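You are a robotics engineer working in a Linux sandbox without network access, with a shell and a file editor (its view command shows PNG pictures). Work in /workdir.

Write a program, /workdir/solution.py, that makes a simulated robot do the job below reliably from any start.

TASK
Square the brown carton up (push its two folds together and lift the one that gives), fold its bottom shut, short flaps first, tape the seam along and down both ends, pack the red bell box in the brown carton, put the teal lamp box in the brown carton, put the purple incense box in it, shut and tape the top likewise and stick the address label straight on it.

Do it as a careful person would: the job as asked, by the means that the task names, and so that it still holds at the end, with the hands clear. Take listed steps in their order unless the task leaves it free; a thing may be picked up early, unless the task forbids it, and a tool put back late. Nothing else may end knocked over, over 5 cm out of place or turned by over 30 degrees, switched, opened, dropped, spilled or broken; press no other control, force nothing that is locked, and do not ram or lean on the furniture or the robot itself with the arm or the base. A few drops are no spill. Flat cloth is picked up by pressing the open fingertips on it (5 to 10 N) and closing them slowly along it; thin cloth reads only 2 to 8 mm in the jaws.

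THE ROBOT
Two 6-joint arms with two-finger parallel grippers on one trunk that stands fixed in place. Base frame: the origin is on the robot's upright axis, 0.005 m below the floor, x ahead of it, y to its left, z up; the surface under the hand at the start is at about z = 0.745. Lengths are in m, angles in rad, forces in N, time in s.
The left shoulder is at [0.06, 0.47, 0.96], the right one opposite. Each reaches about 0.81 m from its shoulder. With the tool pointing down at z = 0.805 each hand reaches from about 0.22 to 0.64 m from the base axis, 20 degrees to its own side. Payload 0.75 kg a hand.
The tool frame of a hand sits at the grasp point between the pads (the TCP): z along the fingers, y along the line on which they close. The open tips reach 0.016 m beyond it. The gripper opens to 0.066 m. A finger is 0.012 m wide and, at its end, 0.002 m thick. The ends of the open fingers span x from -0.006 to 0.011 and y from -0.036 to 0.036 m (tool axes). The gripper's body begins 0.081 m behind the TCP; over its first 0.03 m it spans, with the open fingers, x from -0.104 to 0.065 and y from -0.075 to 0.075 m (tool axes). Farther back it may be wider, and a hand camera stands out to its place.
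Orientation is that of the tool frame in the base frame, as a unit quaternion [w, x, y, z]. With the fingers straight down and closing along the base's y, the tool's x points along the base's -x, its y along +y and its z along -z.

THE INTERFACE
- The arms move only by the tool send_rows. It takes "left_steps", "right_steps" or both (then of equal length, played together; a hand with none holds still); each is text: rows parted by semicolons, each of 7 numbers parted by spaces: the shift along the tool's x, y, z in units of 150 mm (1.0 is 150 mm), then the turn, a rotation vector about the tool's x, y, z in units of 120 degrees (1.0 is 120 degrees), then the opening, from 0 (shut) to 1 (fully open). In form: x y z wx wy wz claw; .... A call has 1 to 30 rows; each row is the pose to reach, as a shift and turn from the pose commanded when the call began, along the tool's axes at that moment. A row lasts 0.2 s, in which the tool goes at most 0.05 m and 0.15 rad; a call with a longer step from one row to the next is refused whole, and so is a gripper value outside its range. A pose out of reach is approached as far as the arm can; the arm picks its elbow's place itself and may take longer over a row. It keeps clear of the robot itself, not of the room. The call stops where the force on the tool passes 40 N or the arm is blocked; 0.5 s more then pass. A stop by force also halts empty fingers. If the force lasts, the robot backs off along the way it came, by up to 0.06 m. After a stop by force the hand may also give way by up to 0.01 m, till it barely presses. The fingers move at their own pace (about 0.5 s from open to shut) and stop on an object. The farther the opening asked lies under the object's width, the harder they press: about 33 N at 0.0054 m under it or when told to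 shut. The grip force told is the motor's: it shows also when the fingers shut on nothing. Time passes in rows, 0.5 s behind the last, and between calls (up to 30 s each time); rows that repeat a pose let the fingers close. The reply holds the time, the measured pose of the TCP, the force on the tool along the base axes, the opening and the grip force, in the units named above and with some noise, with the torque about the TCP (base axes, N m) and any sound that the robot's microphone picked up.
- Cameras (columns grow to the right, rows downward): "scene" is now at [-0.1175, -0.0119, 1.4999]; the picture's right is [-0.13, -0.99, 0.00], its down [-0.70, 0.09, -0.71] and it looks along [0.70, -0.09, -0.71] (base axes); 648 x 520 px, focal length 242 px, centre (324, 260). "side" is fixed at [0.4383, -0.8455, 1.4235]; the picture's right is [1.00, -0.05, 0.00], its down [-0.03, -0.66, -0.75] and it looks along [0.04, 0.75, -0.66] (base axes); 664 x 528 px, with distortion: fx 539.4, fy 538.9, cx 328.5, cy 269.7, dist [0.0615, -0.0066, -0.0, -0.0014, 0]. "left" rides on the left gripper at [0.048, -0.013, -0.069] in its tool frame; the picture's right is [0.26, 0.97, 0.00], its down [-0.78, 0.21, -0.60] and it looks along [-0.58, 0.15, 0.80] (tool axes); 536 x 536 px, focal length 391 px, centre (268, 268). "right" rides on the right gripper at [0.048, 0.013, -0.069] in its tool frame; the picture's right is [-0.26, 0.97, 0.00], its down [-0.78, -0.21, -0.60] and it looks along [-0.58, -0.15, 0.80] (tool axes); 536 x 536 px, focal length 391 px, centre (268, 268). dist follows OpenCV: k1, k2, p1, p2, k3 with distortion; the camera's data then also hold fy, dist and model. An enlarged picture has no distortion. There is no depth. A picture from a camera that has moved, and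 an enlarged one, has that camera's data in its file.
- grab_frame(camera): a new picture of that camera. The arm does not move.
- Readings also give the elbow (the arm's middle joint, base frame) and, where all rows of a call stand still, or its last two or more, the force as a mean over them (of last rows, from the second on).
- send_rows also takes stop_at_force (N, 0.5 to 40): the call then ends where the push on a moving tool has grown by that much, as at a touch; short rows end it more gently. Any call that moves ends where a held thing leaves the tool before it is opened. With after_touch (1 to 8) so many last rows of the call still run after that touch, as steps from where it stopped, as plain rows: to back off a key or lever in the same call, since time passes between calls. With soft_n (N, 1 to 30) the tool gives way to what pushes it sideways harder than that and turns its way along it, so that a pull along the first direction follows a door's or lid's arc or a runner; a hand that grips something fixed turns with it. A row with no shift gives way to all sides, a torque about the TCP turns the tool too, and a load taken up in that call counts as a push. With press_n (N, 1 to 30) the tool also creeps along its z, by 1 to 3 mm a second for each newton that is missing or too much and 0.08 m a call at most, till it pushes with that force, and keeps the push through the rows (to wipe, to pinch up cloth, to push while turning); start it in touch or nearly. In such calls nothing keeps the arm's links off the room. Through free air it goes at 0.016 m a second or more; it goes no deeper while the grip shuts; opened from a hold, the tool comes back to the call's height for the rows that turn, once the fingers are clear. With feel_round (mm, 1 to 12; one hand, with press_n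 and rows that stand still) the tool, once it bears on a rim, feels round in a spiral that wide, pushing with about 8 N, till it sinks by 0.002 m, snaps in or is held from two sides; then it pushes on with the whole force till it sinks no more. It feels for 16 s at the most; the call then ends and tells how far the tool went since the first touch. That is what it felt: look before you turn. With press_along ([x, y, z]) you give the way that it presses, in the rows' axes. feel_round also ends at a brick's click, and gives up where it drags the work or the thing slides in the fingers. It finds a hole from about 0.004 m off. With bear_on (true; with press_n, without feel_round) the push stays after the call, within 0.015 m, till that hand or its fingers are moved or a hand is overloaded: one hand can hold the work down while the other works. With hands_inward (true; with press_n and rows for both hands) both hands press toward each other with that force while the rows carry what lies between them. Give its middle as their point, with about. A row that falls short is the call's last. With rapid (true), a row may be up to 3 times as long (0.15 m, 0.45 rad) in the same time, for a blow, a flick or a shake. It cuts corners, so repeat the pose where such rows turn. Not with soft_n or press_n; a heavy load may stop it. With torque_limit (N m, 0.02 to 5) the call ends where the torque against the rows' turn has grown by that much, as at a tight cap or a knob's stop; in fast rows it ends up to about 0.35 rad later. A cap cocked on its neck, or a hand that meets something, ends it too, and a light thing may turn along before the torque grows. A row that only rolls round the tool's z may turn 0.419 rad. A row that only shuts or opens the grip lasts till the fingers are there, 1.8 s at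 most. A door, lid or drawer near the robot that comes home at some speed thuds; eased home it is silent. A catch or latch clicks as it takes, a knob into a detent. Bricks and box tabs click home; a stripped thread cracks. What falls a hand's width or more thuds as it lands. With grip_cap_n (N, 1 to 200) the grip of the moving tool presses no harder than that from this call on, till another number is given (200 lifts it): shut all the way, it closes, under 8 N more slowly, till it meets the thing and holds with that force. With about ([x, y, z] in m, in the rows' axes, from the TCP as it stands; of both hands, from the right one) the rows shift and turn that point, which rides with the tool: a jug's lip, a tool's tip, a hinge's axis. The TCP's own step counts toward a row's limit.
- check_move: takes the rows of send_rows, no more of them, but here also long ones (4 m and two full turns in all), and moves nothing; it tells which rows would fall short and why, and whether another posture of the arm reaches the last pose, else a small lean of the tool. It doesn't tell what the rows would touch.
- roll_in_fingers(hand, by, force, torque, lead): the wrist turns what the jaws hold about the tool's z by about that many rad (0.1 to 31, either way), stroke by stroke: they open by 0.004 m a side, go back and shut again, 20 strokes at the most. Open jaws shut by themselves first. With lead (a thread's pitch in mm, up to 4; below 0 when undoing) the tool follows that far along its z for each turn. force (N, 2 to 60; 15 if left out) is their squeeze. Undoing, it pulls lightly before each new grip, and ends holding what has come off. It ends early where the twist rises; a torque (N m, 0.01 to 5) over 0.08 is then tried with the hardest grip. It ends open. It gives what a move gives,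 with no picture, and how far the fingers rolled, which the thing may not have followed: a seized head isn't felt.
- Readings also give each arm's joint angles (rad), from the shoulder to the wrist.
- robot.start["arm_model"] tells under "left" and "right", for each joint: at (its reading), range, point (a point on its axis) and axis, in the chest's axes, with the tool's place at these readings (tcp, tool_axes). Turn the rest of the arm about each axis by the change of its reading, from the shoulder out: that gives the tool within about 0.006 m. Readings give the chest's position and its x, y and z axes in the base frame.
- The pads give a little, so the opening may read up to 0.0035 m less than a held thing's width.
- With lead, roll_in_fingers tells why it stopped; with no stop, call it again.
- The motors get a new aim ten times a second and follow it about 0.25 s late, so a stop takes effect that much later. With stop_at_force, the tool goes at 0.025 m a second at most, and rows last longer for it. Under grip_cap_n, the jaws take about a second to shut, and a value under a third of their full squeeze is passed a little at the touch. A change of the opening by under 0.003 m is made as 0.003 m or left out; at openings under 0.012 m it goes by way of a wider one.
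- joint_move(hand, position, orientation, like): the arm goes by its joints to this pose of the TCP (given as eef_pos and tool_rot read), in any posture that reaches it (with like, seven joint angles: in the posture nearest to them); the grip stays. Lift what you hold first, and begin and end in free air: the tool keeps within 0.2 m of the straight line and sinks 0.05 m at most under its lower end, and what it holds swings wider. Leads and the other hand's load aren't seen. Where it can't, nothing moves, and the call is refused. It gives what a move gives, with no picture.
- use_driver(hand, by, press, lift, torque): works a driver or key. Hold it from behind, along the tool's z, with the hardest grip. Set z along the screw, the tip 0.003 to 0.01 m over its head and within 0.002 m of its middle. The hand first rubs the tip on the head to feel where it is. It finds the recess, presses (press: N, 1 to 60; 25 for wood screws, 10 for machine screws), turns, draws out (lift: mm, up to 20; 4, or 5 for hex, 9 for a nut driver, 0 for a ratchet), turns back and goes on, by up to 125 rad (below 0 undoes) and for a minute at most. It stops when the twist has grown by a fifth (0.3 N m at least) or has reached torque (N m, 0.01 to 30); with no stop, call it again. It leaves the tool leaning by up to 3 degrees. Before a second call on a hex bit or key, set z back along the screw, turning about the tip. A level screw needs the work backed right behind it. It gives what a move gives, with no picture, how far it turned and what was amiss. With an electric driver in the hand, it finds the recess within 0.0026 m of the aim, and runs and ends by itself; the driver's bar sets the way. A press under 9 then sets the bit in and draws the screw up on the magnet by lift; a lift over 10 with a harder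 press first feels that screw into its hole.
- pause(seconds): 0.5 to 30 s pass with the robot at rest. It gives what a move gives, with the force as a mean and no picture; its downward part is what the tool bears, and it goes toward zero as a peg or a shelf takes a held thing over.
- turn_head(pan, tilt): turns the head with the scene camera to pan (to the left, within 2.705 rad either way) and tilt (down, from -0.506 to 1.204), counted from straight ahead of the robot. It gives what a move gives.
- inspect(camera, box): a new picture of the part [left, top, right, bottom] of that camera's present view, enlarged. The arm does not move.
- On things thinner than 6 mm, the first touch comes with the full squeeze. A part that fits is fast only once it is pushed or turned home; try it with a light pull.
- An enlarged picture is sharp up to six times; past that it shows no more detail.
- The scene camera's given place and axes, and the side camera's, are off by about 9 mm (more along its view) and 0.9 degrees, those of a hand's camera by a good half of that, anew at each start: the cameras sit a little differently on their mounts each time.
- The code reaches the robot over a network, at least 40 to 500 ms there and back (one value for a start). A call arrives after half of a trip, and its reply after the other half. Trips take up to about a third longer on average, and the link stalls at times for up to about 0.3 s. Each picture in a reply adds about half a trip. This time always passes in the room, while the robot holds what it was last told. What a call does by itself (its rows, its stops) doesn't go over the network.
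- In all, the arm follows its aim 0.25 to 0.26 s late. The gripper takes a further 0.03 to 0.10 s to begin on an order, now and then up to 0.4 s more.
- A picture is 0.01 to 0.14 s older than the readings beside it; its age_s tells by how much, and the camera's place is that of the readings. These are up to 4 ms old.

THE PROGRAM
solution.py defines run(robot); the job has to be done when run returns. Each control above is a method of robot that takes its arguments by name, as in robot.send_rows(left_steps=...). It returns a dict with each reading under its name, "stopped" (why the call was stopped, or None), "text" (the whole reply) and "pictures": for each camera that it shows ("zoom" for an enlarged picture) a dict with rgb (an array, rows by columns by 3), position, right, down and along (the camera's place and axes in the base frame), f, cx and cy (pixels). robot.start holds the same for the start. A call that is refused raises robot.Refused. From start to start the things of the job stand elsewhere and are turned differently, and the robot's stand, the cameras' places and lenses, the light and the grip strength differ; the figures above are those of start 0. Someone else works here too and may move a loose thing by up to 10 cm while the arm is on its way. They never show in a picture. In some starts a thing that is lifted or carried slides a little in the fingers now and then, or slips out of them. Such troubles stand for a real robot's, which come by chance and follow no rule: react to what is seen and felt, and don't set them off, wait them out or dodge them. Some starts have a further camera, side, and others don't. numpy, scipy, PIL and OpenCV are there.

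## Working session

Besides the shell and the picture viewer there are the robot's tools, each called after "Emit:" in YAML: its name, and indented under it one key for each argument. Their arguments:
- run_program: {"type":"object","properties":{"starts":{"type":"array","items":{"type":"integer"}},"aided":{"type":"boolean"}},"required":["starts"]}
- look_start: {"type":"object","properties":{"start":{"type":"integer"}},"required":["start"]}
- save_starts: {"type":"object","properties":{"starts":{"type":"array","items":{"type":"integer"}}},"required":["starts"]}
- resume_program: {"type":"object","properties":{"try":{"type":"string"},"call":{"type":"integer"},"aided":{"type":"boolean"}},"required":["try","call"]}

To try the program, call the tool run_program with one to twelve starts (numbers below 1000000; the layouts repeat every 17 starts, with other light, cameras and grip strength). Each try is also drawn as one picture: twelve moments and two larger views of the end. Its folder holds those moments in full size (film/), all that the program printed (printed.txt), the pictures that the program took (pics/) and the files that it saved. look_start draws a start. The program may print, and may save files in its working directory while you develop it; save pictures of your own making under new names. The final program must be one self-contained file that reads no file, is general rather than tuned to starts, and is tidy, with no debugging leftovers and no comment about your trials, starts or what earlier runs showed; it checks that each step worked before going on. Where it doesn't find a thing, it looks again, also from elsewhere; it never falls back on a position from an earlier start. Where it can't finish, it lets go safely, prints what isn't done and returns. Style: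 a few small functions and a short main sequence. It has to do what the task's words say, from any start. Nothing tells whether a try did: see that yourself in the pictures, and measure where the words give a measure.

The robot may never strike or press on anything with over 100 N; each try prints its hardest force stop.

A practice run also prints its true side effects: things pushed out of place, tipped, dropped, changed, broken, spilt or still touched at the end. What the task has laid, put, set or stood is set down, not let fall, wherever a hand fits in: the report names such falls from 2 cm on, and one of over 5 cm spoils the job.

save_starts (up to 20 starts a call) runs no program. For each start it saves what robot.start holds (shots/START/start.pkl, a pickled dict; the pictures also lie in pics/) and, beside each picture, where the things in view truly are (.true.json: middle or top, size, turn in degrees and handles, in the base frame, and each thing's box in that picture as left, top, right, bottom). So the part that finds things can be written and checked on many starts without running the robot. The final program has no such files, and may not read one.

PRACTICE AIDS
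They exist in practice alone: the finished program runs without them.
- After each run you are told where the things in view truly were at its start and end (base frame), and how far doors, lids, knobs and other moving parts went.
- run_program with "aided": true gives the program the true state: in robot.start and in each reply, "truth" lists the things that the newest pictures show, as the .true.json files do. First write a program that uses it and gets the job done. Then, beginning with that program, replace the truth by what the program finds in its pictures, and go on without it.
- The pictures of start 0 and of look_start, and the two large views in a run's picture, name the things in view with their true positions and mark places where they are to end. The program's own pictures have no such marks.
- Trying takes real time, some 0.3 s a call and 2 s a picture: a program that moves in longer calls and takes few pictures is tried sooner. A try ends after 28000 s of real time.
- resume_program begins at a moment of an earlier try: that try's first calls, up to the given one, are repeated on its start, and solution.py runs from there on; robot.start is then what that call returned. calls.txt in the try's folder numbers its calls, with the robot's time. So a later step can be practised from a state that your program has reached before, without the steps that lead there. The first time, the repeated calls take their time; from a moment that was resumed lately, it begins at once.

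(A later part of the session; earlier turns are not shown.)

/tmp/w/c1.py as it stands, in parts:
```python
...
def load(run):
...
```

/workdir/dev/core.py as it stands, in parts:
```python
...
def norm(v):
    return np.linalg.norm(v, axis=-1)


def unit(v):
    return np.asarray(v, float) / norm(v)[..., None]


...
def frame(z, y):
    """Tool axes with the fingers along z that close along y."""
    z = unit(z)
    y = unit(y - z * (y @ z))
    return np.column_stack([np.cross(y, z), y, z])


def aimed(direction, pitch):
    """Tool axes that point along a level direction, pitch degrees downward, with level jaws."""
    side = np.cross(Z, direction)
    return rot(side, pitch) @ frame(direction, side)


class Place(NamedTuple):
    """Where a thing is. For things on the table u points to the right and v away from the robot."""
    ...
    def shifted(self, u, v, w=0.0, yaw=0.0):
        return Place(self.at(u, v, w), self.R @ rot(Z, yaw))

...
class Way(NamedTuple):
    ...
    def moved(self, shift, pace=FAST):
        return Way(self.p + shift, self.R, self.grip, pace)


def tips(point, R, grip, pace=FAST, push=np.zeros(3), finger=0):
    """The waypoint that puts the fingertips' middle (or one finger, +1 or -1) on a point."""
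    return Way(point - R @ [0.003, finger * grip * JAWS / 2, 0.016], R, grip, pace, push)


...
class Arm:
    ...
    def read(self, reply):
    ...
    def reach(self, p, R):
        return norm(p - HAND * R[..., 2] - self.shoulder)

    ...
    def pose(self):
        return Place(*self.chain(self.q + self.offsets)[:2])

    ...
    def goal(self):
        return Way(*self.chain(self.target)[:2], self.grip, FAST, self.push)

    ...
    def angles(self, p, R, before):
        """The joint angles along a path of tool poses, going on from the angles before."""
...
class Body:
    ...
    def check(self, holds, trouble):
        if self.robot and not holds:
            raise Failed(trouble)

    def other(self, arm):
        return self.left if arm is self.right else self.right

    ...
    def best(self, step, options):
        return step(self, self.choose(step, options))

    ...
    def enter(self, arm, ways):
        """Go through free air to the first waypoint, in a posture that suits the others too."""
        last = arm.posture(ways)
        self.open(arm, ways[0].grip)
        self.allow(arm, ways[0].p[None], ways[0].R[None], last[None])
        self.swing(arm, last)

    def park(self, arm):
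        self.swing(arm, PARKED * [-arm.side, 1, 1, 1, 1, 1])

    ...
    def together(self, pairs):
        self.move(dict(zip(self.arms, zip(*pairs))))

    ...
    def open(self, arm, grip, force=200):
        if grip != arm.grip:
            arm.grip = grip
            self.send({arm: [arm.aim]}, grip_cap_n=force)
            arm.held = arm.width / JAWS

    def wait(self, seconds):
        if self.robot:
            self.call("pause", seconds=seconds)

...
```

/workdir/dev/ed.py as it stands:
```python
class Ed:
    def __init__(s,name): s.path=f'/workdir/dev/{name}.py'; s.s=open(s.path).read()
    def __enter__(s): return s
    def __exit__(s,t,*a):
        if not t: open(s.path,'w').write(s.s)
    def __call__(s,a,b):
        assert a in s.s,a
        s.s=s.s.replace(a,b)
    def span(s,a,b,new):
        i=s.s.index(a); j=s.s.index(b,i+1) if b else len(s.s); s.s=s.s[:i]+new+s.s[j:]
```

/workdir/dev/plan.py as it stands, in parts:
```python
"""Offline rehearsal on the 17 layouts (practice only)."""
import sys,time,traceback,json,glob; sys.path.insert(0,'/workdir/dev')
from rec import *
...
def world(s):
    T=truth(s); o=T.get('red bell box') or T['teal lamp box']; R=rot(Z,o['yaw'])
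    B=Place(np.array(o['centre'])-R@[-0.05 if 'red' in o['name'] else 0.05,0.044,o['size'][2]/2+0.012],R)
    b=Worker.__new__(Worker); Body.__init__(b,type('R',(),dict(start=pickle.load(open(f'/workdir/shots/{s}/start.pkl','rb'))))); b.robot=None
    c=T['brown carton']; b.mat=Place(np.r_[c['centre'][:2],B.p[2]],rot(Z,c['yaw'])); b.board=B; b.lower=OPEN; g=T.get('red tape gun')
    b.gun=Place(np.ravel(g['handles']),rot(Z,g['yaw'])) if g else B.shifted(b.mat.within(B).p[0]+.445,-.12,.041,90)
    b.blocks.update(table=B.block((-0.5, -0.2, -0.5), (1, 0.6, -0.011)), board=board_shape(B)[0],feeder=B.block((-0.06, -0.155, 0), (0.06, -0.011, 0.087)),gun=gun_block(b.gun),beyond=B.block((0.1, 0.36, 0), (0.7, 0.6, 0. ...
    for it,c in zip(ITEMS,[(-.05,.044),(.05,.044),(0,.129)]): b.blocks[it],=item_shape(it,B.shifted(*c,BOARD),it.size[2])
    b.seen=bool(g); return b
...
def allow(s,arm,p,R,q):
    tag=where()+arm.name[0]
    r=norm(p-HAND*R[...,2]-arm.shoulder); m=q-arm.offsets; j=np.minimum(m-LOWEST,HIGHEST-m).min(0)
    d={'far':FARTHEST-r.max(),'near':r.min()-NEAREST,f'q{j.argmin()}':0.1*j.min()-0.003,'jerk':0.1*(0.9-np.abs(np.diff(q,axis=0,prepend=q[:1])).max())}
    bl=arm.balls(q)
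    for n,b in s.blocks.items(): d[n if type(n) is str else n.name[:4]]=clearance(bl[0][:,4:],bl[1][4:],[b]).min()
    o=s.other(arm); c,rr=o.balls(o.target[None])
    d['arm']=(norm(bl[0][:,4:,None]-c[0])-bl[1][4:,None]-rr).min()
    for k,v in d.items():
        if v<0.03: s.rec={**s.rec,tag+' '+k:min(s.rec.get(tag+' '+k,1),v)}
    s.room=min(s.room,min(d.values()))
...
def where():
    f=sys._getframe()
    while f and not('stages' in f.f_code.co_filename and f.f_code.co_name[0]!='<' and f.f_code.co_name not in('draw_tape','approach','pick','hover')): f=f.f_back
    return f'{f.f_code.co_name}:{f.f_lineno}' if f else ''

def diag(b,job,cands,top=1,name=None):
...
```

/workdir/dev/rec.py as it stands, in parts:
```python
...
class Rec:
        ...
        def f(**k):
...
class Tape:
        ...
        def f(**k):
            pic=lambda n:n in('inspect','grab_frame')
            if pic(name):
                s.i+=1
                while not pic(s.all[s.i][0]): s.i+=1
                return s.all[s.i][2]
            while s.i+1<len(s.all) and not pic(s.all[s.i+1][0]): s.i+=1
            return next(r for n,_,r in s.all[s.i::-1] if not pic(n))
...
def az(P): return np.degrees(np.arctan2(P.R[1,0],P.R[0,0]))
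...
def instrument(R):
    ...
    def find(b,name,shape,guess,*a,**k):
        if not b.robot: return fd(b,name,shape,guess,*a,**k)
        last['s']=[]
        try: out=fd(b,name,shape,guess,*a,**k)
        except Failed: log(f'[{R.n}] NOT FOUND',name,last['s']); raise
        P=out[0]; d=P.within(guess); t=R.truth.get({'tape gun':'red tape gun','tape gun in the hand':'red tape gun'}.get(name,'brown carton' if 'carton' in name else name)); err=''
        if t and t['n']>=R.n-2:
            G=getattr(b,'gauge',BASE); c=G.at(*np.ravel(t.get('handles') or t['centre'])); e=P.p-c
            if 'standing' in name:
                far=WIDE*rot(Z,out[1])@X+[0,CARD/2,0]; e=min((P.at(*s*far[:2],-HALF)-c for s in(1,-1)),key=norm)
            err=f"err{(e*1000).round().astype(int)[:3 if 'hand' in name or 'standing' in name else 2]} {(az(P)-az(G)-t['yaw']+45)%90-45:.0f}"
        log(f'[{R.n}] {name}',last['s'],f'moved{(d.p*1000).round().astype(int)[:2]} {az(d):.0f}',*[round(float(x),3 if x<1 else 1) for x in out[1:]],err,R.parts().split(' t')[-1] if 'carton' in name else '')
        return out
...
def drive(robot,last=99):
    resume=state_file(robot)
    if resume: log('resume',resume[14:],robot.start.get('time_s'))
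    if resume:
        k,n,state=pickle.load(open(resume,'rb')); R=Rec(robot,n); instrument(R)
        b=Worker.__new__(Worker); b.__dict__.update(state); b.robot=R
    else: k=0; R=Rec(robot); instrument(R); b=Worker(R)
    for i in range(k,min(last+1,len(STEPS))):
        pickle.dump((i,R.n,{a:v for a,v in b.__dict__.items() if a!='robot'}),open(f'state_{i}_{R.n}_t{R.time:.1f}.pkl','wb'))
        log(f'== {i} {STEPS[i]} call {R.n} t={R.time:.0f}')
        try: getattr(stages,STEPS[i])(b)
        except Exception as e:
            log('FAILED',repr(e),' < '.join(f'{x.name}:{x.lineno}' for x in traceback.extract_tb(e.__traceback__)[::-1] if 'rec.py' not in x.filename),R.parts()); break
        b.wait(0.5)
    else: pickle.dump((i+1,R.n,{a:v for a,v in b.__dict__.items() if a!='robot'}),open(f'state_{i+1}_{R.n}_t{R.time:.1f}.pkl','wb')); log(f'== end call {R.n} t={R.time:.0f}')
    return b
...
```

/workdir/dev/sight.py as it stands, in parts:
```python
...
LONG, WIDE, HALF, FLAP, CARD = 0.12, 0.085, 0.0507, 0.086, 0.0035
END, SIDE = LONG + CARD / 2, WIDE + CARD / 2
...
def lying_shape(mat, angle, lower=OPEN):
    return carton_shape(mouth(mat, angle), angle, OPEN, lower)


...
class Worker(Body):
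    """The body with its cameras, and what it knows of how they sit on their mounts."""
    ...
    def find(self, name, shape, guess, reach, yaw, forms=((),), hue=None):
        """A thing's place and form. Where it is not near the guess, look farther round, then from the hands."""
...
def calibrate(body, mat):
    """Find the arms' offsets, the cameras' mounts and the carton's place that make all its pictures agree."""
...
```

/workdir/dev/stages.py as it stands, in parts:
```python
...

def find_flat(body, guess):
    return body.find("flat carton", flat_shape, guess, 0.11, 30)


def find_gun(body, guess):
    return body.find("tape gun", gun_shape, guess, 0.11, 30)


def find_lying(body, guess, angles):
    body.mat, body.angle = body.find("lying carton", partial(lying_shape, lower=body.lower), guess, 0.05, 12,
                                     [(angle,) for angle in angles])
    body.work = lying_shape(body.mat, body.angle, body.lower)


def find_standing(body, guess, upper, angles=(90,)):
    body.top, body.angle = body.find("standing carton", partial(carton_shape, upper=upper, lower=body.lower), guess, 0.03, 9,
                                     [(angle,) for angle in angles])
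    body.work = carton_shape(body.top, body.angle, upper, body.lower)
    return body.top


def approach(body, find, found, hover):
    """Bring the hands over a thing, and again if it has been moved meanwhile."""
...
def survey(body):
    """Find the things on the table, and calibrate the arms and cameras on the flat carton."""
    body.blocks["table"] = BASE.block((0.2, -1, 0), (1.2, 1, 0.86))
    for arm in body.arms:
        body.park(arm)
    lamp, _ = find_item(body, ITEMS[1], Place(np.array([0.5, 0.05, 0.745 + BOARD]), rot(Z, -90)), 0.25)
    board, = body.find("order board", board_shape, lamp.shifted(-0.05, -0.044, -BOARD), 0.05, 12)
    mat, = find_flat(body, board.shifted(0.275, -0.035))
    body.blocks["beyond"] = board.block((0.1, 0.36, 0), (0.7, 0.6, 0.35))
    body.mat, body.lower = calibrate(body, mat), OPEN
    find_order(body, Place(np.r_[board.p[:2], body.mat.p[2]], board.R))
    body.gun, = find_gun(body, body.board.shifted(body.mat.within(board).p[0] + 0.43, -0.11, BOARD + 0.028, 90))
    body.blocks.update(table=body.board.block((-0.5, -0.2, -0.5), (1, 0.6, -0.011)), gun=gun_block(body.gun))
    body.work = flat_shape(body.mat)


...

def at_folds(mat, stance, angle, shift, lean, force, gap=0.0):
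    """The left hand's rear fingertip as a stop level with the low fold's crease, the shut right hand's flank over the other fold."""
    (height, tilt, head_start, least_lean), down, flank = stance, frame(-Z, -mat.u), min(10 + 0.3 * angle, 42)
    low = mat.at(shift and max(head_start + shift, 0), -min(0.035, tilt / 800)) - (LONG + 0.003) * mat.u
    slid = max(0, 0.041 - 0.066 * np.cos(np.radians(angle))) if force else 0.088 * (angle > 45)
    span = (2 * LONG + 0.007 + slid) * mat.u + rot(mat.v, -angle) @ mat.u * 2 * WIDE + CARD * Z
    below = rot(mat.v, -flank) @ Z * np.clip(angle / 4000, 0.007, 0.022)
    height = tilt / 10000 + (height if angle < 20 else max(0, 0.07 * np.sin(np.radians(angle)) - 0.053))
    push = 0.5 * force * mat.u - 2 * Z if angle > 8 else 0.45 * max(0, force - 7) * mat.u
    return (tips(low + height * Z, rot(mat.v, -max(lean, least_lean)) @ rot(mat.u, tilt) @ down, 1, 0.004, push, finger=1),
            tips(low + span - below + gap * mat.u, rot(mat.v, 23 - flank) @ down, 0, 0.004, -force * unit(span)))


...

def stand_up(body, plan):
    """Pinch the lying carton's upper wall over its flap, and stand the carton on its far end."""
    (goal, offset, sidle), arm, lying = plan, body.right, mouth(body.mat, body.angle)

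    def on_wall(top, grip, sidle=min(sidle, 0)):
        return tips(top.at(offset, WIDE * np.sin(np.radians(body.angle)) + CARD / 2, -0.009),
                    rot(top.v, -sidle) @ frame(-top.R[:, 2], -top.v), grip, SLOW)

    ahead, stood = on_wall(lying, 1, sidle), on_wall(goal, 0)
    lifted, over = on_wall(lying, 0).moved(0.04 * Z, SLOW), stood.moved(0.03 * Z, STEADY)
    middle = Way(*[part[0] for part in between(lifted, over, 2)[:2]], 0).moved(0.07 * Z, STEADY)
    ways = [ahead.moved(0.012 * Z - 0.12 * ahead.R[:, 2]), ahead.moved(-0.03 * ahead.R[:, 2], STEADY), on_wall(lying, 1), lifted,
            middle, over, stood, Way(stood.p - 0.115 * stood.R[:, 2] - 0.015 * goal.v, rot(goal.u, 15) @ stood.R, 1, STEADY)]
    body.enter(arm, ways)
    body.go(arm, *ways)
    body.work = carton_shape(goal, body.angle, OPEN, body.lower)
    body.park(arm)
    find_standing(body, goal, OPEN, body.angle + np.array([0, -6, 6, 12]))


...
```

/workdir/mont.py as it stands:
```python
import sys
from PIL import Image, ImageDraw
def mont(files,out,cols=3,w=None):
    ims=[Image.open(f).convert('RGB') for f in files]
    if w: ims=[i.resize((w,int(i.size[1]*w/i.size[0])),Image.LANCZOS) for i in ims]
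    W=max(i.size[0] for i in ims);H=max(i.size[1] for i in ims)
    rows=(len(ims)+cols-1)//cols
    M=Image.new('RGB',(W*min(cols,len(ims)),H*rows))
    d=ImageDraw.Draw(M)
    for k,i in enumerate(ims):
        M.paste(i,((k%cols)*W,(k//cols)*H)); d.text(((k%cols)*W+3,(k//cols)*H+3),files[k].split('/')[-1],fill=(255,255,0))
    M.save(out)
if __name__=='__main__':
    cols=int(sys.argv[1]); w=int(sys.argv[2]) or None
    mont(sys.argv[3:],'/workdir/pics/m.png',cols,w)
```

```bash
cd /workdir/dev; cat > /tmp/w/e1.py <<'E'
import sys; sys.path.insert(0,'/workdir/dev')
from ed import Ed
with Ed('stages') as e:
    e.span('def at_folds(','def stand_up(','''def at_folds(mat, stance, angle, force=0.0, gap=0.0):
    """The left hand stands on the table, a corner of its rear fingertip level with the low fold's crease. The right leads the other."""
    (start, travel, least_lean), down, wall = stance, frame(-Z, -mat.u), rot(mat.v, -angle)
    lean = max(least_lean, np.interp(angle, (7, 25, 45), (16, 36, 54)))
    back = max(0.004, 0.041 + (CARD - 0.0515 * np.cos(np.radians(angle))) / np.sin(np.radians(angle)))
    shift = start + np.interp(angle, (8, 45), (0, travel - start)) + max(0, back - 0.04)
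    crease = mat.at(shift - LONG, -0.02, CARD)
    corner = crease + 2 * LONG * mat.u + wall @ (2 * WIDE * mat.u - CARD * Z)
    below = rot(mat.v, -max(angle, 100)) @ mat.u * np.interp(angle, (20, 80), (0.004, 0.02))
    return (tips(crease - back * mat.u - 0.0015 * Z, rot(mat.v, -lean) @ rot(mat.u, 15) @ down @ rot(Z, 12), 1, 0.004,
                 0.4 * max(0, force - 12) * mat.u - min(0.3 * force, 2) * Z, finger=1),
            tips(corner - below + (0.006 + gap) * mat.u, aimed(-mat.u, 90), 0.7, 0.004, -force * mat.u))


def push_open(body, stance, force):
    """Push the folds together and lead the one that gives up and over, since the card springs half way back."""
    def hover(mat, angle):
        stop, leader = at_folds(mat, (0, 0, stance[2]), angle, 0, 0.012 + max(0, stance[0]))
        for arm, way in zip(body.arms, (stop.moved((min(0, stance[0]) - 0.004) * mat.u, SLOW), leader)):
            body.enter(arm, [way.moved(0.04 * Z), way])

    def lead(*angles):
        forces = np.interp(angles, (2, 4, 8, 13, 20, 45), (4, 0.7 * force, force, force, 8, 3))
        body.together(at_folds(mat, stance, *row) for row in zip(angles, forces) if row[0] > angle - 3)

    mat, angle = approach(body, lambda guess: find_lying(body, guess, [body.angle]), (body.mat, body.angle), hover)
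    body.together([[arm.goal.moved(-0.04 * Z, SLOW) for arm in body.arms], at_folds(mat, stance, angle)])
    lead(2, 4, 8, 13, 20, 28, 36, 45)
    if body.robot and norm(body.left.pose.at(0, JAWS / 2, 0.016) - body.right.pose.at(0, 0, 0.016)) > 0.408:
        body.together([at_folds(mat, stance, angle, 2) for angle in (28, 13, 2)] + [at_folds(mat, stance, 2, 0, 0.015)])
    else:
        lead(*range(52, 130, 7))
        body.wait(12)
        body.go(body.right, body.right.goal.moved(0.04 * (Z + 2 * mat.u), SLOW), body.right.goal.moved(0.04 * (Z + 4 * mat.u), SLOW))
    body.together([[arm.goal.moved(0.08 * Z - 0.015 * arm.side * mat.u, STEADY) for arm in body.arms]])
    body.park(body.left)
    find_lying(body, mat.shifted(0.07, 0), (80, 2, 15, 25, 40, 55, 65, 72, 88))


def square(body):
    for force in (16, 21, 21, 26):
        if body.angle < 55:
            stances = itertools.product((0, -0.012, 0.012, -0.025, 0.022, -0.04), (0.08, 0.1, 0.06, 0.04), (16, 21, 26))
            body.best(partial(push_open, force=force), stances)
    body.check(body.angle > 55, "the carton does not open")


''')
    e.span('def find_lying(','def find_standing(','''def find_lying(body, guess, angles):
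    body.mat, body.angle = body.find("lying carton", partial(lying_shape, lower=body.lower), guess, 0.1, 12,
                                     [(angle,) for angle in angles])
    body.work = lying_shape(body.mat, body.angle, body.lower)
    return body.mat, body.angle


''')
    e.span('def find_flat(','def find_gun(','')
    e('mat, = find_flat(body, board.shifted(0.275, -0.035))','mat, = body.find("flat carton", flat_shape, board.shifted(0.275, -0.035), 0.11, 30)')
    e('body.mat, body.lower = calibrate(body, mat), OPEN','body.mat, body.angle, body.lower = calibrate(body, mat), 2, OPEN')
with Ed('plan') as e:
    e("b.board=B; b.lower=OPEN;","b.board=B; b.lower=OPEN; b.angle=2;")
    e("('draw_tape','approach','pick','hover')","('approach','pick')")
    e("'far':FARTHEST-r.max()","'far':FARTHEST-.01*arm.weight-r.max()")
with Ed('rec') as e:
    e("b.__dict__.update(state); b.robot=R\n","b.angle=2; b.__dict__.update(state); b.robot=R\n")
E
python3 /tmp/w/e1.py; cat > /tmp/w/m2.py <<'E'
import sys; sys.path.insert(0,'/workdir/dev')
from plan import *
for s in range(17):
    b=world(s); print(s,end='')
    diag(b,partial(push_open,force=16),list(itertools.product((0, -0.012, 0.012, -0.025, 0.022, -0.04), (0.08, 0.1, 0.06, 0.04), (16, 21, 26))),name='sq')
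E
OMP_NUM_THREADS=1 python3 /tmp/w/m2.py
```

```text
0   sq 0/72 1s (-0.012, 0.1, 16) push_open:112l feeder -6; lead:109l feeder -4; lead:109l jerk 5
1   sq 4/4 0s (0, 0.1, 16) push_open:112r gun 15
2   sq 14/72 1s (0, 0.1, 16) lead:109l q1 12
3   sq 4/4 0s (0, 0.1, 16) push_open:112r gun 15
4   sq 1/1 0s (0, 0.08, 16) lead:109l board 14
5   sq 0/72 0s (0.012, 0.1, 26) push_open:120l q5 -156; lead:109l q5 -140; push_open:112l feeder -19
6   sq 0/72 0s (0.012, 0.1, 16) push_open:112l feeder -12; lead:109l feeder -1; push_open:120l feeder 0
7   sq 0/72 0s (0.012, 0.04, 26) lead:109l jerk -58; lead:109l feeder -48; push_open:120l feeder -48
8   sq 6/72 1s (0.012, 0.1, 16) push_open:112l feeder 5
9   sq 4/4 0s (0, 0.1, 16) lead:109l board 14
10   sq 0/72 1s (0.012, 0.1, 26) lead:109l q5 -39; push_open:120l q5 -35
11   sq 0/72 0s (0.012, 0.1, 16) push_open:112l feeder -12; lead:109l feeder 0; push_open:120l feeder 2
12   sq 6/9 0s (0, 0.06, 26) lead:109l q1 13
13   sq 6/72 1s (0.012, 0.1, 16) push_open:112l feeder 5
14   sq 6/72 1s (0.012, 0.1, 16) push_open:112l feeder 5
15   sq 2/72 1s (0, 0.08, 16) push_open:120l feeder 2; lead:109l feeder 3; lead:109l q1 4
16   sq 3/4 0s (0, 0.1, 16) push_open:112l feeder 12
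```

```bash
cd /workdir/dev; cat > /tmp/w/e1.py <<'E'
import sys; sys.path.insert(0,'/workdir/dev')
from ed import Ed
with Ed('stages') as e:
    e.span('def at_folds(','def stand_up(','''def slide_flat(body, shift):
    """The right hand slides the flat carton lengthwise, by the fold that trails."""
    mat, side = body.mat, np.sign(shift)
    fold = mat.at(WIDE - side * (LONG + WIDE + 0.008), 0, 0.003)
    ways = [tips(fold + (u - gap * side) * mat.u + height * Z, aimed(-mat.u, 82 - 8 * side), 1, SLOW)
            for u, gap, height in [(0, 0.006, 0.05), (0, 0.006, 0), (shift, 0, 0), (shift, 0.012, 0.05)]]
    body.enter(body.right, ways)
    body.go(body.right, *ways)
    find_lying(body, mat.shifted(shift, 0), [body.angle])


def at_folds(mat, stance, angle, force=0.0, gap=0.0):
    """The left hand stands on the table, a corner of its rear fingertip level with the low fold's crease. The right leads the other."""
    (_, travel, least_lean, last_tilt), fresh = stance, np.interp(angle, (12, 36), (1, 0))
    lean, tilt = max(least_lean, np.interp(angle, (5, 25, 45), (16, 38, 54))), last_tilt + fresh * (15 - last_tilt)
    back = max(0.004, 0.041 + (CARD - 0.0515 * np.cos(np.radians(angle))) / np.sin(np.radians(angle)))
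    crease = mat.at(np.interp(angle, (8, 45), (0, travel)) + max(0, back - 0.04) - LONG, -0.02, CARD)
    corner = crease + 2 * LONG * mat.u + rot(mat.v, -angle) @ (2 * WIDE * mat.u - CARD * Z)
    below = rot(mat.v, -max(angle, 100)) @ mat.u * np.interp(angle, (20, 80), (0.004, 0.02))
    stop = rot(mat.v, -lean) @ rot(mat.u, tilt) @ frame(-Z, -mat.u) @ rot(Z, 12 * fresh)
    brace = 0.4 * max(0, force - 12) * mat.u - min(0.3 * force, 2) * Z
    return (tips(crease - (back + gap / 3) * mat.u - 0.0015 * Z, stop, 1, 0.004, brace, finger=1),
            tips(corner - below + (0.006 + gap) * mat.u, aimed(-mat.u, 90), 0.7, 0.004, -force * mat.u))


def push_open(body, stance, force):
    """Push the folds together and lead the one that gives up and over, since the card springs half way back."""
    def hover(mat, angle):
        for arm, *ways in zip(body.arms, *[at_folds(mat, stance, later, 0, 0.01) for later in np.linspace(angle, 55, 5)]):
            body.enter(arm, [ways[0].moved(0.04 * Z), *ways])

    def lead(*angles):
        forces = np.interp(angles, (2, 4, 8, 13, 20, 45), (4, 0.7 * force, force, force, 8, 3))
        body.together(at_folds(mat, stance, max(later, angle), push) for later, push in zip(angles, forces))

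    if stance[0]:
        slide_flat(body, stance[0])
    mat, angle = approach(body, lambda guess: find_lying(body, guess, [body.angle]), (body.mat, body.angle), hover)
    body.together([at_folds(mat, stance, angle, 0, 0.01)])
    lead(2, 4, 8, 13, 20, 28, 36, 45)
    if body.robot and norm(body.left.pose.at(0, JAWS / 2, 0.016) - body.right.pose.at(0, 0, 0.016)) > 0.408:
        body.together([at_folds(mat, stance, angle, 2) for angle in (28, 13, 2)] + [at_folds(mat, stance, 2, 0, 0.01)])
    else:
        lead(*range(52, 130, 7))
        body.wait(12)
        body.go(body.right, *[body.right.goal.moved(u * mat.u + 0.04 * Z, SLOW) for u in (0.08, 0.16)])
    body.together([[arm.goal.moved(0.08 * Z - 0.004 * arm.side * mat.u, STEADY) for arm in body.arms]])
    body.park(body.left)
    find_lying(body, mat.shifted(0.07, 0), (80, 2, 15, 25, 40, 55, 65, 72, 88))


def square(body):
    for force in (16, 21, 21, 26):
        if body.angle < 55:
            stances = itertools.product((0, 0.015, -0.02, 0.028, -0.04, 0.04), (0.1, 0.08, 0.06), (16, 23), (0, 15, -15))
            body.best(partial(push_open, force=force), stances)
    body.check(body.angle > 55, "the carton does not open")


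''')
E
python3 /tmp/w/e1.py; cat > /tmp/w/m2.py <<'E'
import sys; sys.path.insert(0,'/workdir/dev')
from plan import *
for s in range(17):
    b=world(s); print(s,end='')
    diag(b,partial(push_open,force=16),list(itertools.product((0, 0.015, -0.02, 0.028, -0.04, 0.04), (0.1, 0.08, 0.06), (16, 23), (0, 15, -15))),name='sq')
E
OMP_NUM_THREADS=1 python3 /tmp/w/m2.py
```

```text
0   sq 6/108 1s (0, 0.1, 16, 15) lead:119l feeder 5
1   sq 1/1 0s (0, 0.1, 16, 0) push_open:124r gun 15
2   sq 6/108 1s (0, 0.1, 16, 15) lead:119l q1 11
3   sq 1/1 0s (0, 0.1, 16, 0) lead:119l board 15; push_open:124r gun 15
4   sq 1/1 0s (0, 0.1, 16, 0) lead:119r gun 15; push_open:124r gun 15
5   sq 0/108 1s (0, 0.1, 16, 0) lead:119l feeder -6; push_open:124l feeder -4
6   sq 0/108 1s (0, 0.1, 16, 15) lead:119l feeder -15; push_open:124l feeder -12
7   sq 0/108 1s (0, 0.1, 16, 0) lead:119l feeder -13; push_open:124l feeder -11
8   sq 4/108 1s (0, 0.1, 16, 15) lead:119l feeder 4; push_open:124l feeder 5
9   sq 1/1 0s (0, 0.1, 16, 0) lead:119l board 14; lead:119l feeder 14
10   sq 1/1 0s (0, 0.1, 16, 0) push_open:124r gun 17
11   sq 0/108 1s (0, 0.1, 16, 15) lead:119l feeder -15; push_open:124l feeder -12
12   sq 12/47 1s (-0.02, 0.08, 23, 15) lead:119l q1 13
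13   sq 3/108 1s (0, 0.1, 16, 15) lead:119l feeder 4
14   sq 3/108 1s (0, 0.1, 16, 15) lead:119l feeder 4
15   sq 2/108 1s (0, 0.08, 16, 15) lead:119l feeder 3; lead:119l q1 4; push_open:124l q1 5
16   sq 10/108 1s (0, 0.1, 16, 15) lead:119l feeder 11
```

```bash
cd /workdir/dev; cat > /tmp/w/m3.py <<'E'
import sys; sys.path.insert(0,'/workdir/dev')
from plan import *
for s in (0,5,6,7,11,15):
    b=world(s); print(s,end='')
    diag(b,slide_flat,[0.028],name='sl')
E
OMP_NUM_THREADS=1 python3 /tmp/w/m3.py
```

```text
0   sl 1/1 0s 0.028 slide_flat:93r q1 29
5   sl 1/1 0s 0.028 slide_flat:93r q1 14
6   sl 1/1 0s 0.028 slide_flat:93r q1 6
7   sl 1/1 0s 0.028 slide_flat:93r q1 13
11   sl 1/1 0s 0.028 slide_flat:93r q1 16
15   sl 1/1 0s 0.028 slide_flat:93r q1 17
```

```bash
cd /workdir; sed -n '/^1[78][0-9] /p;/^19[0-9] /p;/^20[0-9] /p;/^21[01] /p' runs/085_start0/trace.txt | sed 's/\[0\.\(...\), /[.\1,/; s/, 0.881//; s/ t90//'; ls runs/085_start0/film | tr '\n' ' '; python3 mont.py 2 560 runs/085_start0/p/183.png runs/085_start0/p/211.png
```

```text
170 455 fold_short:246 | l F[-5  9  3] w66 | r F[2 4 8] w66 [.283,-0.176] y-67.0 lbf=86 lw=88 rbf=93
171 460 fold_short:247 | l F[-5  9  2] w66 | r F[3 3 9] w66 [.283,-0.176] y-67.0 lbf=88 lw=88 rbf=94
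172 462 fold_short:248 | l F[-2  3  6] w0 | r F[2 3 8] w66 [0.29, -0.174] y-70.0 fbf=-2 lbf=90 lw=92 rbf=95
173 464 fold_short:248 | l F[  9 -13   3] w0 | r F[1 2 7] w66 [.279,-0.18] y-64.0 lbf=88 lw=88 rbf=96
174 466 fold_short:249 | l F[  9 -14   3] w0 | r F[ 1  1 -7] w66 [.277,-0.181] y-64.0 ftf=3 lbf=88 lw=88 rbf=56
175 467 overbend:255 | l F[  9 -13   3] w0 | r F[-2 -1 -7] w53 [.277,-0.181] y-64.0 ftf=3 lbf=88 lw=88 rbf=56
176 474 overbend:255 | l F[  8 -14   2] w0 | r F[ 1  2 10] w53 [.277,-0.181] y-64.0 lbf=88 lw=88 rbf=134
177 475 overbend:256 | l F[-1  2  0] w0 | r F[2 1 1] w24 [.277,-0.183] y-65.0 lbf=87 lw=88 rbf=150
178 476 overbend:256 | l F[  6 -11   2] w0 | r F[2 2 1] w24 [.277,-0.183] y-65.0 lbf=87 lw=88 rbf=150
179 477 overbend:256 | l F[  7 -12   2] w0 | r F[5 3 8] w23 [.277,-0.183] y-65.0 lbf=87 lw=88 rbf=151
180 488 overbend:257 | l F[  8 -13   3] w0 | r F[4 3 8] w23 [.277,-0.183] y-65.0 lbf=87 lw=88 rbf=151
181 489 overbend:258 | l F[  6 -12   1] w0 | r F[0 1 4] w53 [.277,-0.183] y-65.0 lbf=87 lw=88 rbf=135
182 494 overbend:258 | l F[ 6 -9  1] w0 | r F[ 1  0 -6] w53 [.276,-0.183] y-65.0 ftf=2 lbf=87 lw=88 rbf=92
184 495 fold_long:268 | l F[  5 -10   1] w0 | r F[ 0  1 -7] w33 [.276,-0.183] y-65.0 ftf=2 lbf=87 lw=88 rbf=92
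185 502 fold_long:268 | l F[ 6 -9  1] w0 | r F[-17  -1  -4] w33 [.276,-0.183] y-65.0 ftf=2 lbf=87 lw=88 rbf=92
186 505 fold_long:268 | l F[ 6 -9  1] w0 | r F[ 0  0 -6] w33 [.276,-0.183] y-65.0 ftf=2 lbf=87 lw=88 rbf=92
187 506 fold_long:268 | l F[ 6 -8  2] w0 | r F[-2  0 -7] w33 [.276,-0.183] y-65.0 ftf=2 lbf=87 lw=88 rbf=92
188 509 fold_long:269 | l F[ 6 -9  1] w0 | r F[19  6  2] w33 [.276,-0.183] y-65.0 ftf=2 lbf=87 lw=88 rbf=92
189 510 fold_long:269 | l F[ 6 -8  1] w0 | r F[16  6  0] w3 [.276,-0.183] y-65.0 ftf=2 lbf=87 lw=88 rbf=92
190 517 fold_long:269 | l F[ 4 -8  1] w0 | r F[2 0 7] w3 [.276,-0.181] y-65.0 bbf=77 lbf=88 lw=88 rbf=92
191 519 fold_flaps:287 | l F[  6 -12  -3] w0 | r F[3 0 7] w3 [.276,-0.181] y-65.0 bbf=78 lbf=88 lw=88 rbf=92
192 520 fold_long:268 | l F[  5 -14  -1] w33 | r F[2 0 7] w3 [.276,-0.181] y-65.0 bbf=78 lbf=88 lw=88 rbf=92
193 524 fold_long:268 | l F[  4 -11  -4] w33 | r F[2 0 8] w3 [.276,-0.181] y-65.0 bbf=78 lbf=88 lw=88 rbf=92
194 524 fold_long:268 | l F[ 4 -9 -5] w33 | r F[2 2 7] w3 [.276,-0.181] y-65.0 bbf=78 lbf=88 lw=88 rbf=92
195 527 fold_long:269 | l F[-4 12  0] w33 | r F[2 2 7] w3 [.276,-0.181] y-65.0 bbf=78 lbf=88 lw=88 rbf=92
196 528 fold_long:269 | l F[-3 10  2] w2 | r F[2 1 8] w3 [.277,-0.181] y-65.0 bbf=78 lbf=89 lw=88 rbf=92
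197 534 fold_long:269 | l F[-9  4 25] w16 | r F[3 4 5] w2 [0.28, -0.176] y-68.0 bbf=79 btf=6 fbf=41 lbf=89 lw=89 rbf=101
198 543 fold_flaps:290 | l F[-7  3 22] w16 | r F[3 1 6] w2 [0.28, -0.176] y-68.0 bbf=78 btf=7 fbf=43 lbf=89 lw=88 rbf=100
199 546 fold_flaps:291 | l F[ 2  7 -2] w3 | r F[ 1 -3  7] w3 [0.28, -0.177] y-68.0 bbf=78 btf=6 fbf=40 lbf=89 lw=88 rbf=99
200 547 fold_flaps:291 | l F[ 0  3 -7] w33 | r F[ 2 -1  7] w3 [.279,-0.177] y-68.0 bbf=78 btf=6 fbf=24 lbf=89 lw=88 rbf=99
201 549 fold_flaps:291 | l F[  5 -12  -4] w33 | r F[ 2 -1  7] w3 [.279,-0.177] y-68.0 bbf=78 btf=6 fbf=23 lbf=89 lw=88 rbf=99
202 550 fold_flaps:294 | l F[ 3 -9 -6] w66 | r F[2 0 8] w3 [.279,-0.177] y-68.0 bbf=78 btf=6 fbf=23 lbf=89 lw=88 rbf=99
203 557 fold_flaps:294 | l F[-6 13 -2] w66 | r F[ 2 -1  6] w3 [.279,-0.177] y-68.0 bbf=78 btf=6 fbf=23 ftf=-3 lbf=89 lw=88 rbf=99
204 561 fold_flaps:294 | l F[-2 -1  4] w66 | r F[1 0 7] w3 [.279,-0.177] y-68.0 bbf=78 btf=6 fbf=23 ftf=-3 lbf=89 lw=88 rbf=99
205 562 fold_flaps:294 | l F[-2 -3  3] w66 | r F[2 0 7] w3 [.279,-0.177] y-68.0 bbf=78 btf=6 fbf=23 ftf=-3 lbf=89 lw=88 rbf=99
206 563 fold_flaps:295 | l F[-3 -2  3] w66 | r F[2 0 7] w3 [.279,-0.177] y-68.0 bbf=78 btf=6 fbf=23 ftf=-3 lbf=89 lw=88 rbf=99
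207 564 fold_flaps:296 | l F[-3 -2  3] w66 | r F[ 1 -1 -3] w3 [.279,-0.177] y-67.0 bbf=72 fbf=23 ftf=-2 lbf=88 lw=88 rbf=92
208 565 fold_flaps:296 | l F[-2 -2  2] w66 | r F[ 0 -2 -8] w17 [.278,-0.177] y-67.0 bbf=64 fbf=23 lbf=88 lw=88 rbf=92
209 568 fold_flaps:296 | l F[-2 -2  2] w66 | r F[-8  1  4] w17 [.294,-0.202, 0.901] y-73.0 bbf=61 fbf=23 lbf=87 lw=88 rbf=92
210 570 fold_flaps:297 | l F[-2 -2  2] w66 | r F[-10   1   5] w17 [0.3, -0.195, 0.896] y-77.0 bbf=61 fbf=23 lbf=87 lw=88 rbf=92
00_0s.png 01_35s.png 02_65s.png 03_121s.png 04_171s.png 05_223s.png 06_319s.png 07_408s.png 08_579s.png 09_794s.png 10_881s.png 11_1011s.png 
```

View /workdir/pics/m.png

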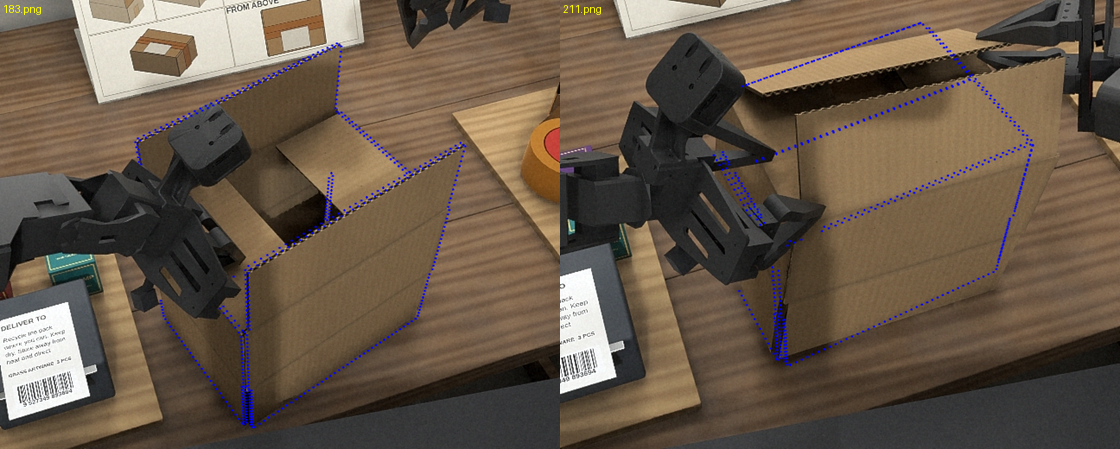

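```bash
cd /workdir; cat > dev/fk.py <<'E'
"""python3 dev/fk.py RUN STEP FIRST LAST [frame]: fingertips in the carton's true frame (top) for recorded calls"""
import sys; sys.path.insert(0,'/workdir/dev')
from rec import *
run,k,a,z=sys.argv[1],*map(int,sys.argv[2:5])
_,n,st=pickle.load(open(glob.glob(f'/workdir/runs/{run}/state_{k}_*')[0],'rb')); b=Worker.__new__(Worker); b.__dict__.update(st)
n0=min(int(f.split('_')[-2]) for f in glob.glob(f'/workdir/runs/{run}/state_*')); n0=0 if n0<10 else n0
for i,(name,kw,r) in enumerate(Tape(run).all,n0):
    if a<=i<=z and 'left_eef_pos' in r:
        b.left.read(r); b.right.read(r); T={t['name']:t for t in r.get('truth') or []}; c,w=T.get('brown carton'),T.get('brown carton back wall')
        F=eval('b.'+(sys.argv[5:] or ['top'])[0])
        if c and w and not sys.argv[5:]: F=b.gauge@Place(np.add(c['centre'],w['centre'])/2+HALF*Z,rot(Z,(c['yaw']+180)%180-180))
        print(i,name[:4],*[f"{a.name[0]}{((a.pose.at(.003,0,.016)-F.p)@F.R*1000).round().astype(int)} w{a.width*1000:.0f} F{(a.force@F.R).round().astype(int)}" for a in b.arms],' '.join(''.join(w[0] for w in k.split()[2:])+f"={t['now']:.0f}" for k,t in sorted(T.items()) if 'now' in t and abs(t['now'])>1.5 and k[13:] not in('back wall','right wall')))
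E
python3 dev/fk.py 085_start0 3 169 174 | sed 's/  */ /g';python3 dev/fk.py 085_start0 3 190 198 | sed 's/  */ /g'; echo; grep -n "fold_short\|fold_long" runs/073_start3/trace.txt | cut -d' ' -f1 | tr '\n' ' '; python3 dev/fk.py 073_start3 3 151 157 | sed 's/  */ /g'
```

```text
169 join l[-154 3 70] w66 F[-4 1 4] r[150 1 74] w66 F[ -5 -12 -2] lw=89
170 send l[-68 2 6] w66 F[-10 -1 3] r[63 0 -1] w66 F[-2 3 8] lbf=86 lw=88 rbf=93
171 paus l[-69 2 4] w66 F[-10 -1 2] r[64 0 -2] w66 F[-1 4 9] lbf=88 lw=88 rbf=94
172 send l[-70 -11 2] w0 F[-4 0 6] r[64 -4 -2] w66 F[-3 3 8] fbf=-2 lbf=90 lw=92 rbf=95
173 send l[-78 -21 5] w0 F[16 3 3] r[66 1 -4] w66 F[-1 2 7] lbf=88 lw=88 rbf=96
174 send l[-78 -22 5] w0 F[16 2 3] r[91 1 46] w66 F[-1 2 -7] ftf=3 lbf=88 lw=88 rbf=56
190 send l[-79 -27 5] w0 F[10 0 1] r[98 25 15] w3 F[1 2 7] bbf=77 lbf=88 lw=88 rbf=92
191 send l[-142 -26 30] w0 F[14 0 -3] r[97 25 14] w3 F[1 3 7] bbf=78 lbf=88 lw=88 rbf=92
192 send l[-143 -27 29] w33 F[14 -1 -1] r[97 25 14] w3 F[1 2 7] bbf=78 lbf=88 lw=88 rbf=92
193 send l[-150 -87 63] w33 F[12 -1 -4] r[97 25 14] w3 F[1 2 8] bbf=78 lbf=88 lw=88 rbf=92
194 join l[-150 -87 64] w33 F[10 -1 -5] r[97 25 14] w3 F[0 3 7] bbf=78 lbf=88 lw=88 rbf=92
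195 send l[-94 -86 65] w33 F[-13 1 0] r[97 25 14] w3 F[0 3 7] bbf=78 lbf=88 lw=88 rbf=92
196 send l[-94 -87 65] w2 F[-10 1 2] r[97 25 14] w3 F[0 2 8] bbf=78 lbf=89 lw=88 rbf=92
197 send l[-92 -45 52] w16 F[-7 -7 25] r[95 25 13] w2 F[-3 4 5] bbf=79 btf=6 fbf=41 lbf=89 lw=89 rbf=101
198 paus l[-92 -43 51] w16 F[-5 -5 22] r[96 25 13] w2 F[0 3 6] bbf=78 btf=7 fbf=43 lbf=89 lw=88 rbf=100

54:146 55:147 56:148 57:149 58:150 59:151 60:152 61:153 62:154 63:155 64:156 71:164 72:165 73:166 74:167 75:168 76:169 77:170 79:172 80:173 81:174 82:175 83:176 84:177 151 join l[-153 0 70] w66 F[-3 -1 4] r[150 -1 71] w66 F[0 1 3] lw=90
152 send l[-66 1 2] w66 F[-11 -3 2] r[65 1 -2] w66 F[-2 3 8] lbf=88 lw=90 rbf=94
153 paus l[-66 1 2] w66 F[-11 -4 2] r[65 1 -3] w66 F[-2 3 7] ftf=2 lbf=89 lw=90 rbf=95
154 send l[-67 -14 1] w0 F[-9 -3 2] r[65 -3 -4] w66 F[-2 2 8] fbf=-6 lbf=90 lw=92 rbf=96
155 send l[-76 -21 3] w0 F[12 5 3] r[67 3 -5] w66 F[-2 2 6] lbf=89 lw=88 rbf=97
156 send l[-77 -22 2] w0 F[14 3 4] r[91 5 44] w66 F[-1 0 -7] ftf=4 lbf=89 lw=88 rbf=56
157 send l[-77 -22 2] w0 F[13 4 3] r[92 5 44] w53 F[-1 4 -6] ftf=4 lbf=89 lw=88 rbf=56
```

```bash
cd /workdir; cat > /tmp/w/f1.py <<'E'
import sys; sys.path.insert(0,'/workdir/dev')
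from rec import *
for run,calls in (('085_start0',(171,172,173,190)),):
    _,n,st=pickle.load(open(glob.glob(f'/workdir/runs/{run}/state_3_*')[0],'rb')); b=Worker.__new__(Worker); b.__dict__.update(st); T=Tape(run).all; top=b.top; a=b.left
    w1=tips(top.at(-END,0,-0.004)+rot(top.v,98)@(0.052*Z-0.004*top.u),aimed(top.u,60),1); w2=tips(top.at(-0.078,-0.04,-0.01),aimed(top.u,48),0)
    for i,w in zip(calls,(w1,w1,w2,w2)):
        a.read(T[i][2]); q=a.angles(w.p[None],w.R[None],a.q+a.offsets)[0]
        print(i,'q',q.round(2),'dq',np.degrees(a.q+a.offsets-q).round(1),'dp',((a.pose.p-w.p)@top.R*1000).round(),'reach',a.reach(w.p,w.R).round(3), 'tip',((a.pose.at(.003,0,.016)-top.p)@top.R*1000).round())
    print(top.p,az(top))
E
python3 /tmp/w/f1.py
```

```text
171 q [-1.09  0.59  1.19 -0.07  0.84  0.13] dq [-0.1 -0.9  0.3 -0.1 -0.8 -0.4] dp [ 1. -1.  9.] reach 0.533 tip [-68.  -1.   2.]
172 q [-1.09  0.59  1.19 -0.07  0.84  0.13] dq [-0.2 -0.8  0.2 -0.  -0.3 -0.3] dp [ 0. -2.  7.] reach 0.533 tip [-69.  -2.  -0.]
173 q [-1.16  0.45  1.52 -0.03  0.44  0.05] dq [ 0.7 -0.9 -0.4 -0.   0.2  0.3] dp [ 2.  8. 12.] reach 0.479 tip [-76. -32.   3.]
190 q [-1.16  0.45  1.52 -0.03  0.44  0.05] dq [-0.  -1.1  0.1  0.1 -0.4  0. ] dp [ 1.  0. 12.] reach 0.479 tip [-77. -40.   3.]
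[ 0.3625 -0.1401  0.9339] -67.80710414297236
```

```bash
cd /workdir; grep -H "tape gun in the hand" runs/07[3-9]*/log.txt runs/08[0-3]*/log.txt | sed 's/runs.//; s/log.txt//; s/tape gun in the hand//; s/  */ /g'; sed -n '/^21[6-9] /p;/^22[0-9] /p' runs/085_start0/trace.txt | cut -d'[' -f1-3 | sed 's/| l.*|//'; cat > /tmp/w/g1.py <<'E'
import sys; sys.path.insert(0,'/workdir/dev')
from rec import *
run,k,a,z=sys.argv[1],*map(int,sys.argv[2:5])
_,n,st=pickle.load(open(glob.glob(f'/workdir/runs/{run}/state_{k}_*')[0],'rb')); b=Worker.__new__(Worker); b.__dict__.update(st)
n0=min(int(f.split('_')[-2]) for f in glob.glob(f'/workdir/runs/{run}/state_*')); n0=0 if n0<10 else n0
for i,(name,kw,r) in enumerate(Tape(run).all,n0):
    if a<=i<=z and 'left_eef_pos' in r:
        b.right.read(r); T={t['name']:t for t in r.get('truth') or []}; t=T.get('red tape gun')
        if not t: continue
        P=b.right.pose; h=(b.gauge.at(*t['handles'][0])-P.p)@P.R; c=(b.gauge.at(*t['centre'])-P.p)@P.R; d=c-h; ax=unit([d[0],0,d[2]]); g=np.array([.003,0,.013])-h
        print(i,name[:4],kw.get('grip_cap_n',''),'droop',round(np.degrees(np.arctan2(d[2],d[0]))),'grip x',round(1000*g@ax),'z',round(1000*g@np.cross(ax,-Y)),'side',round(1000*d[1]),'w',round(1000*b.right.width,1),r['right_grip_force'],'pitch',round(np.degrees(np.arcsin(-P.R[2,2]))))
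E
python3 /tmp/w/g1.py 085_start0 4 218 232
```

```text
073_start3/:[206] [0.6] moved[ 3 -2] -0 err[-1 0 -1] 2 
076_start3/:[206] [0.65] moved[8 2] -9 err[0 0 0] -5 
077_start3/:[206] [0.72] moved[2 1] -4 err[ 0 1 -1] -4 
078_start3/:[206] [0.52] moved[ 6 -12] 12 err[1 0 0] 4 
079_start3/:[206] [0.7] moved[ 5 -4] 8 err[-1 0 0] 38 
081_start3/:[210] [0.7] moved[0 0] -0 err[-1 0 1] 18 
081_start3/:[220] [0.65] moved[16 2] -5 err[ 0 0 -1] -0 
081_start3/:[231] [0.71] moved[16 0] -5 err[0 0 0] -6 
081_start3/:[241] [0.68] moved[0 0] -0 err[-1 0 2] -0 
082_start3/:[210] [0.69] moved[0 0] -0 err[-1 0 1] 18 
083_start3/:[422] [0.7] moved[6 0] 1 err[-1 0 0] -28 
216 586 hover:333  r F[-8  3  0] w52 
218 590 lift_gun:337  r F[-1  0  5] w52 
219 592 lift_gun:337  r F[0 0 4] w22 
220 593 lift_gun:337  r F[0 1 4] w22 
221 598 lift_gun:339  r F[  1  -1 -11] w22 
222 605 show_gun:344  r F[14  1 -6] w22 
223 606 show_gun:344  r F[12  2 -7] w22 
224 607 show_gun:344  r F[13  1 -7] w22 
225 610 take_gun:352  r F[ 10   2 -10] w22 
226 611 take_gun:353  r F[10  0 -5] w22 
227 612   r F[11  0 -6] w22 
228 613 show_gun:344  r F[10  0 -6] w22 
229 614 show_gun:344  r F[ 9  1 -5] w22 
218 send  droop 0 grip x 39 z -14 side -18 w 52.5 0.0 pitch 90
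219 send 200 droop 0 grip x 39 z -14 side -18 w 21.8 33.0 pitch 90
220 send  droop 0 grip x 39 z -14 side -18 w 21.8 32.8 pitch 90
221 send  droop 38 grip x 37 z -12 side -18 w 21.8 33.1 pitch 90
222 send  droop 43 grip x 37 z -16 side -18 w 21.8 32.7 pitch -12
223 send  droop 43 grip x 37 z -17 side -18 w 21.8 32.7 pitch -22
224 join  droop 41 grip x 37 z -17 side -18 w 21.8 32.9 pitch -22
225 send 8 droop -17 grip x 22 z -16 side -17 w 21.8 7.8 pitch -22
226 send 200 droop -16 grip x 22 z -16 side -17 w 21.8 32.4 pitch -22
227 paus  droop -16 grip x 22 z -16 side -17 w 21.8 31.9 pitch -22
228 send  droop -16 grip x 22 z -16 side -17 w 21.8 32.0 pitch -22
229 join  droop -16 grip x 22 z -16 side -17 w 21.8 32.0 pitch -22
231 send  droop 56 grip x 25 z -12 side -18 w 21.8 32.1 pitch 83
232 send  droop 56 grip x 25 z -12 side -17 w 21.8 31.9 pitch 90
```

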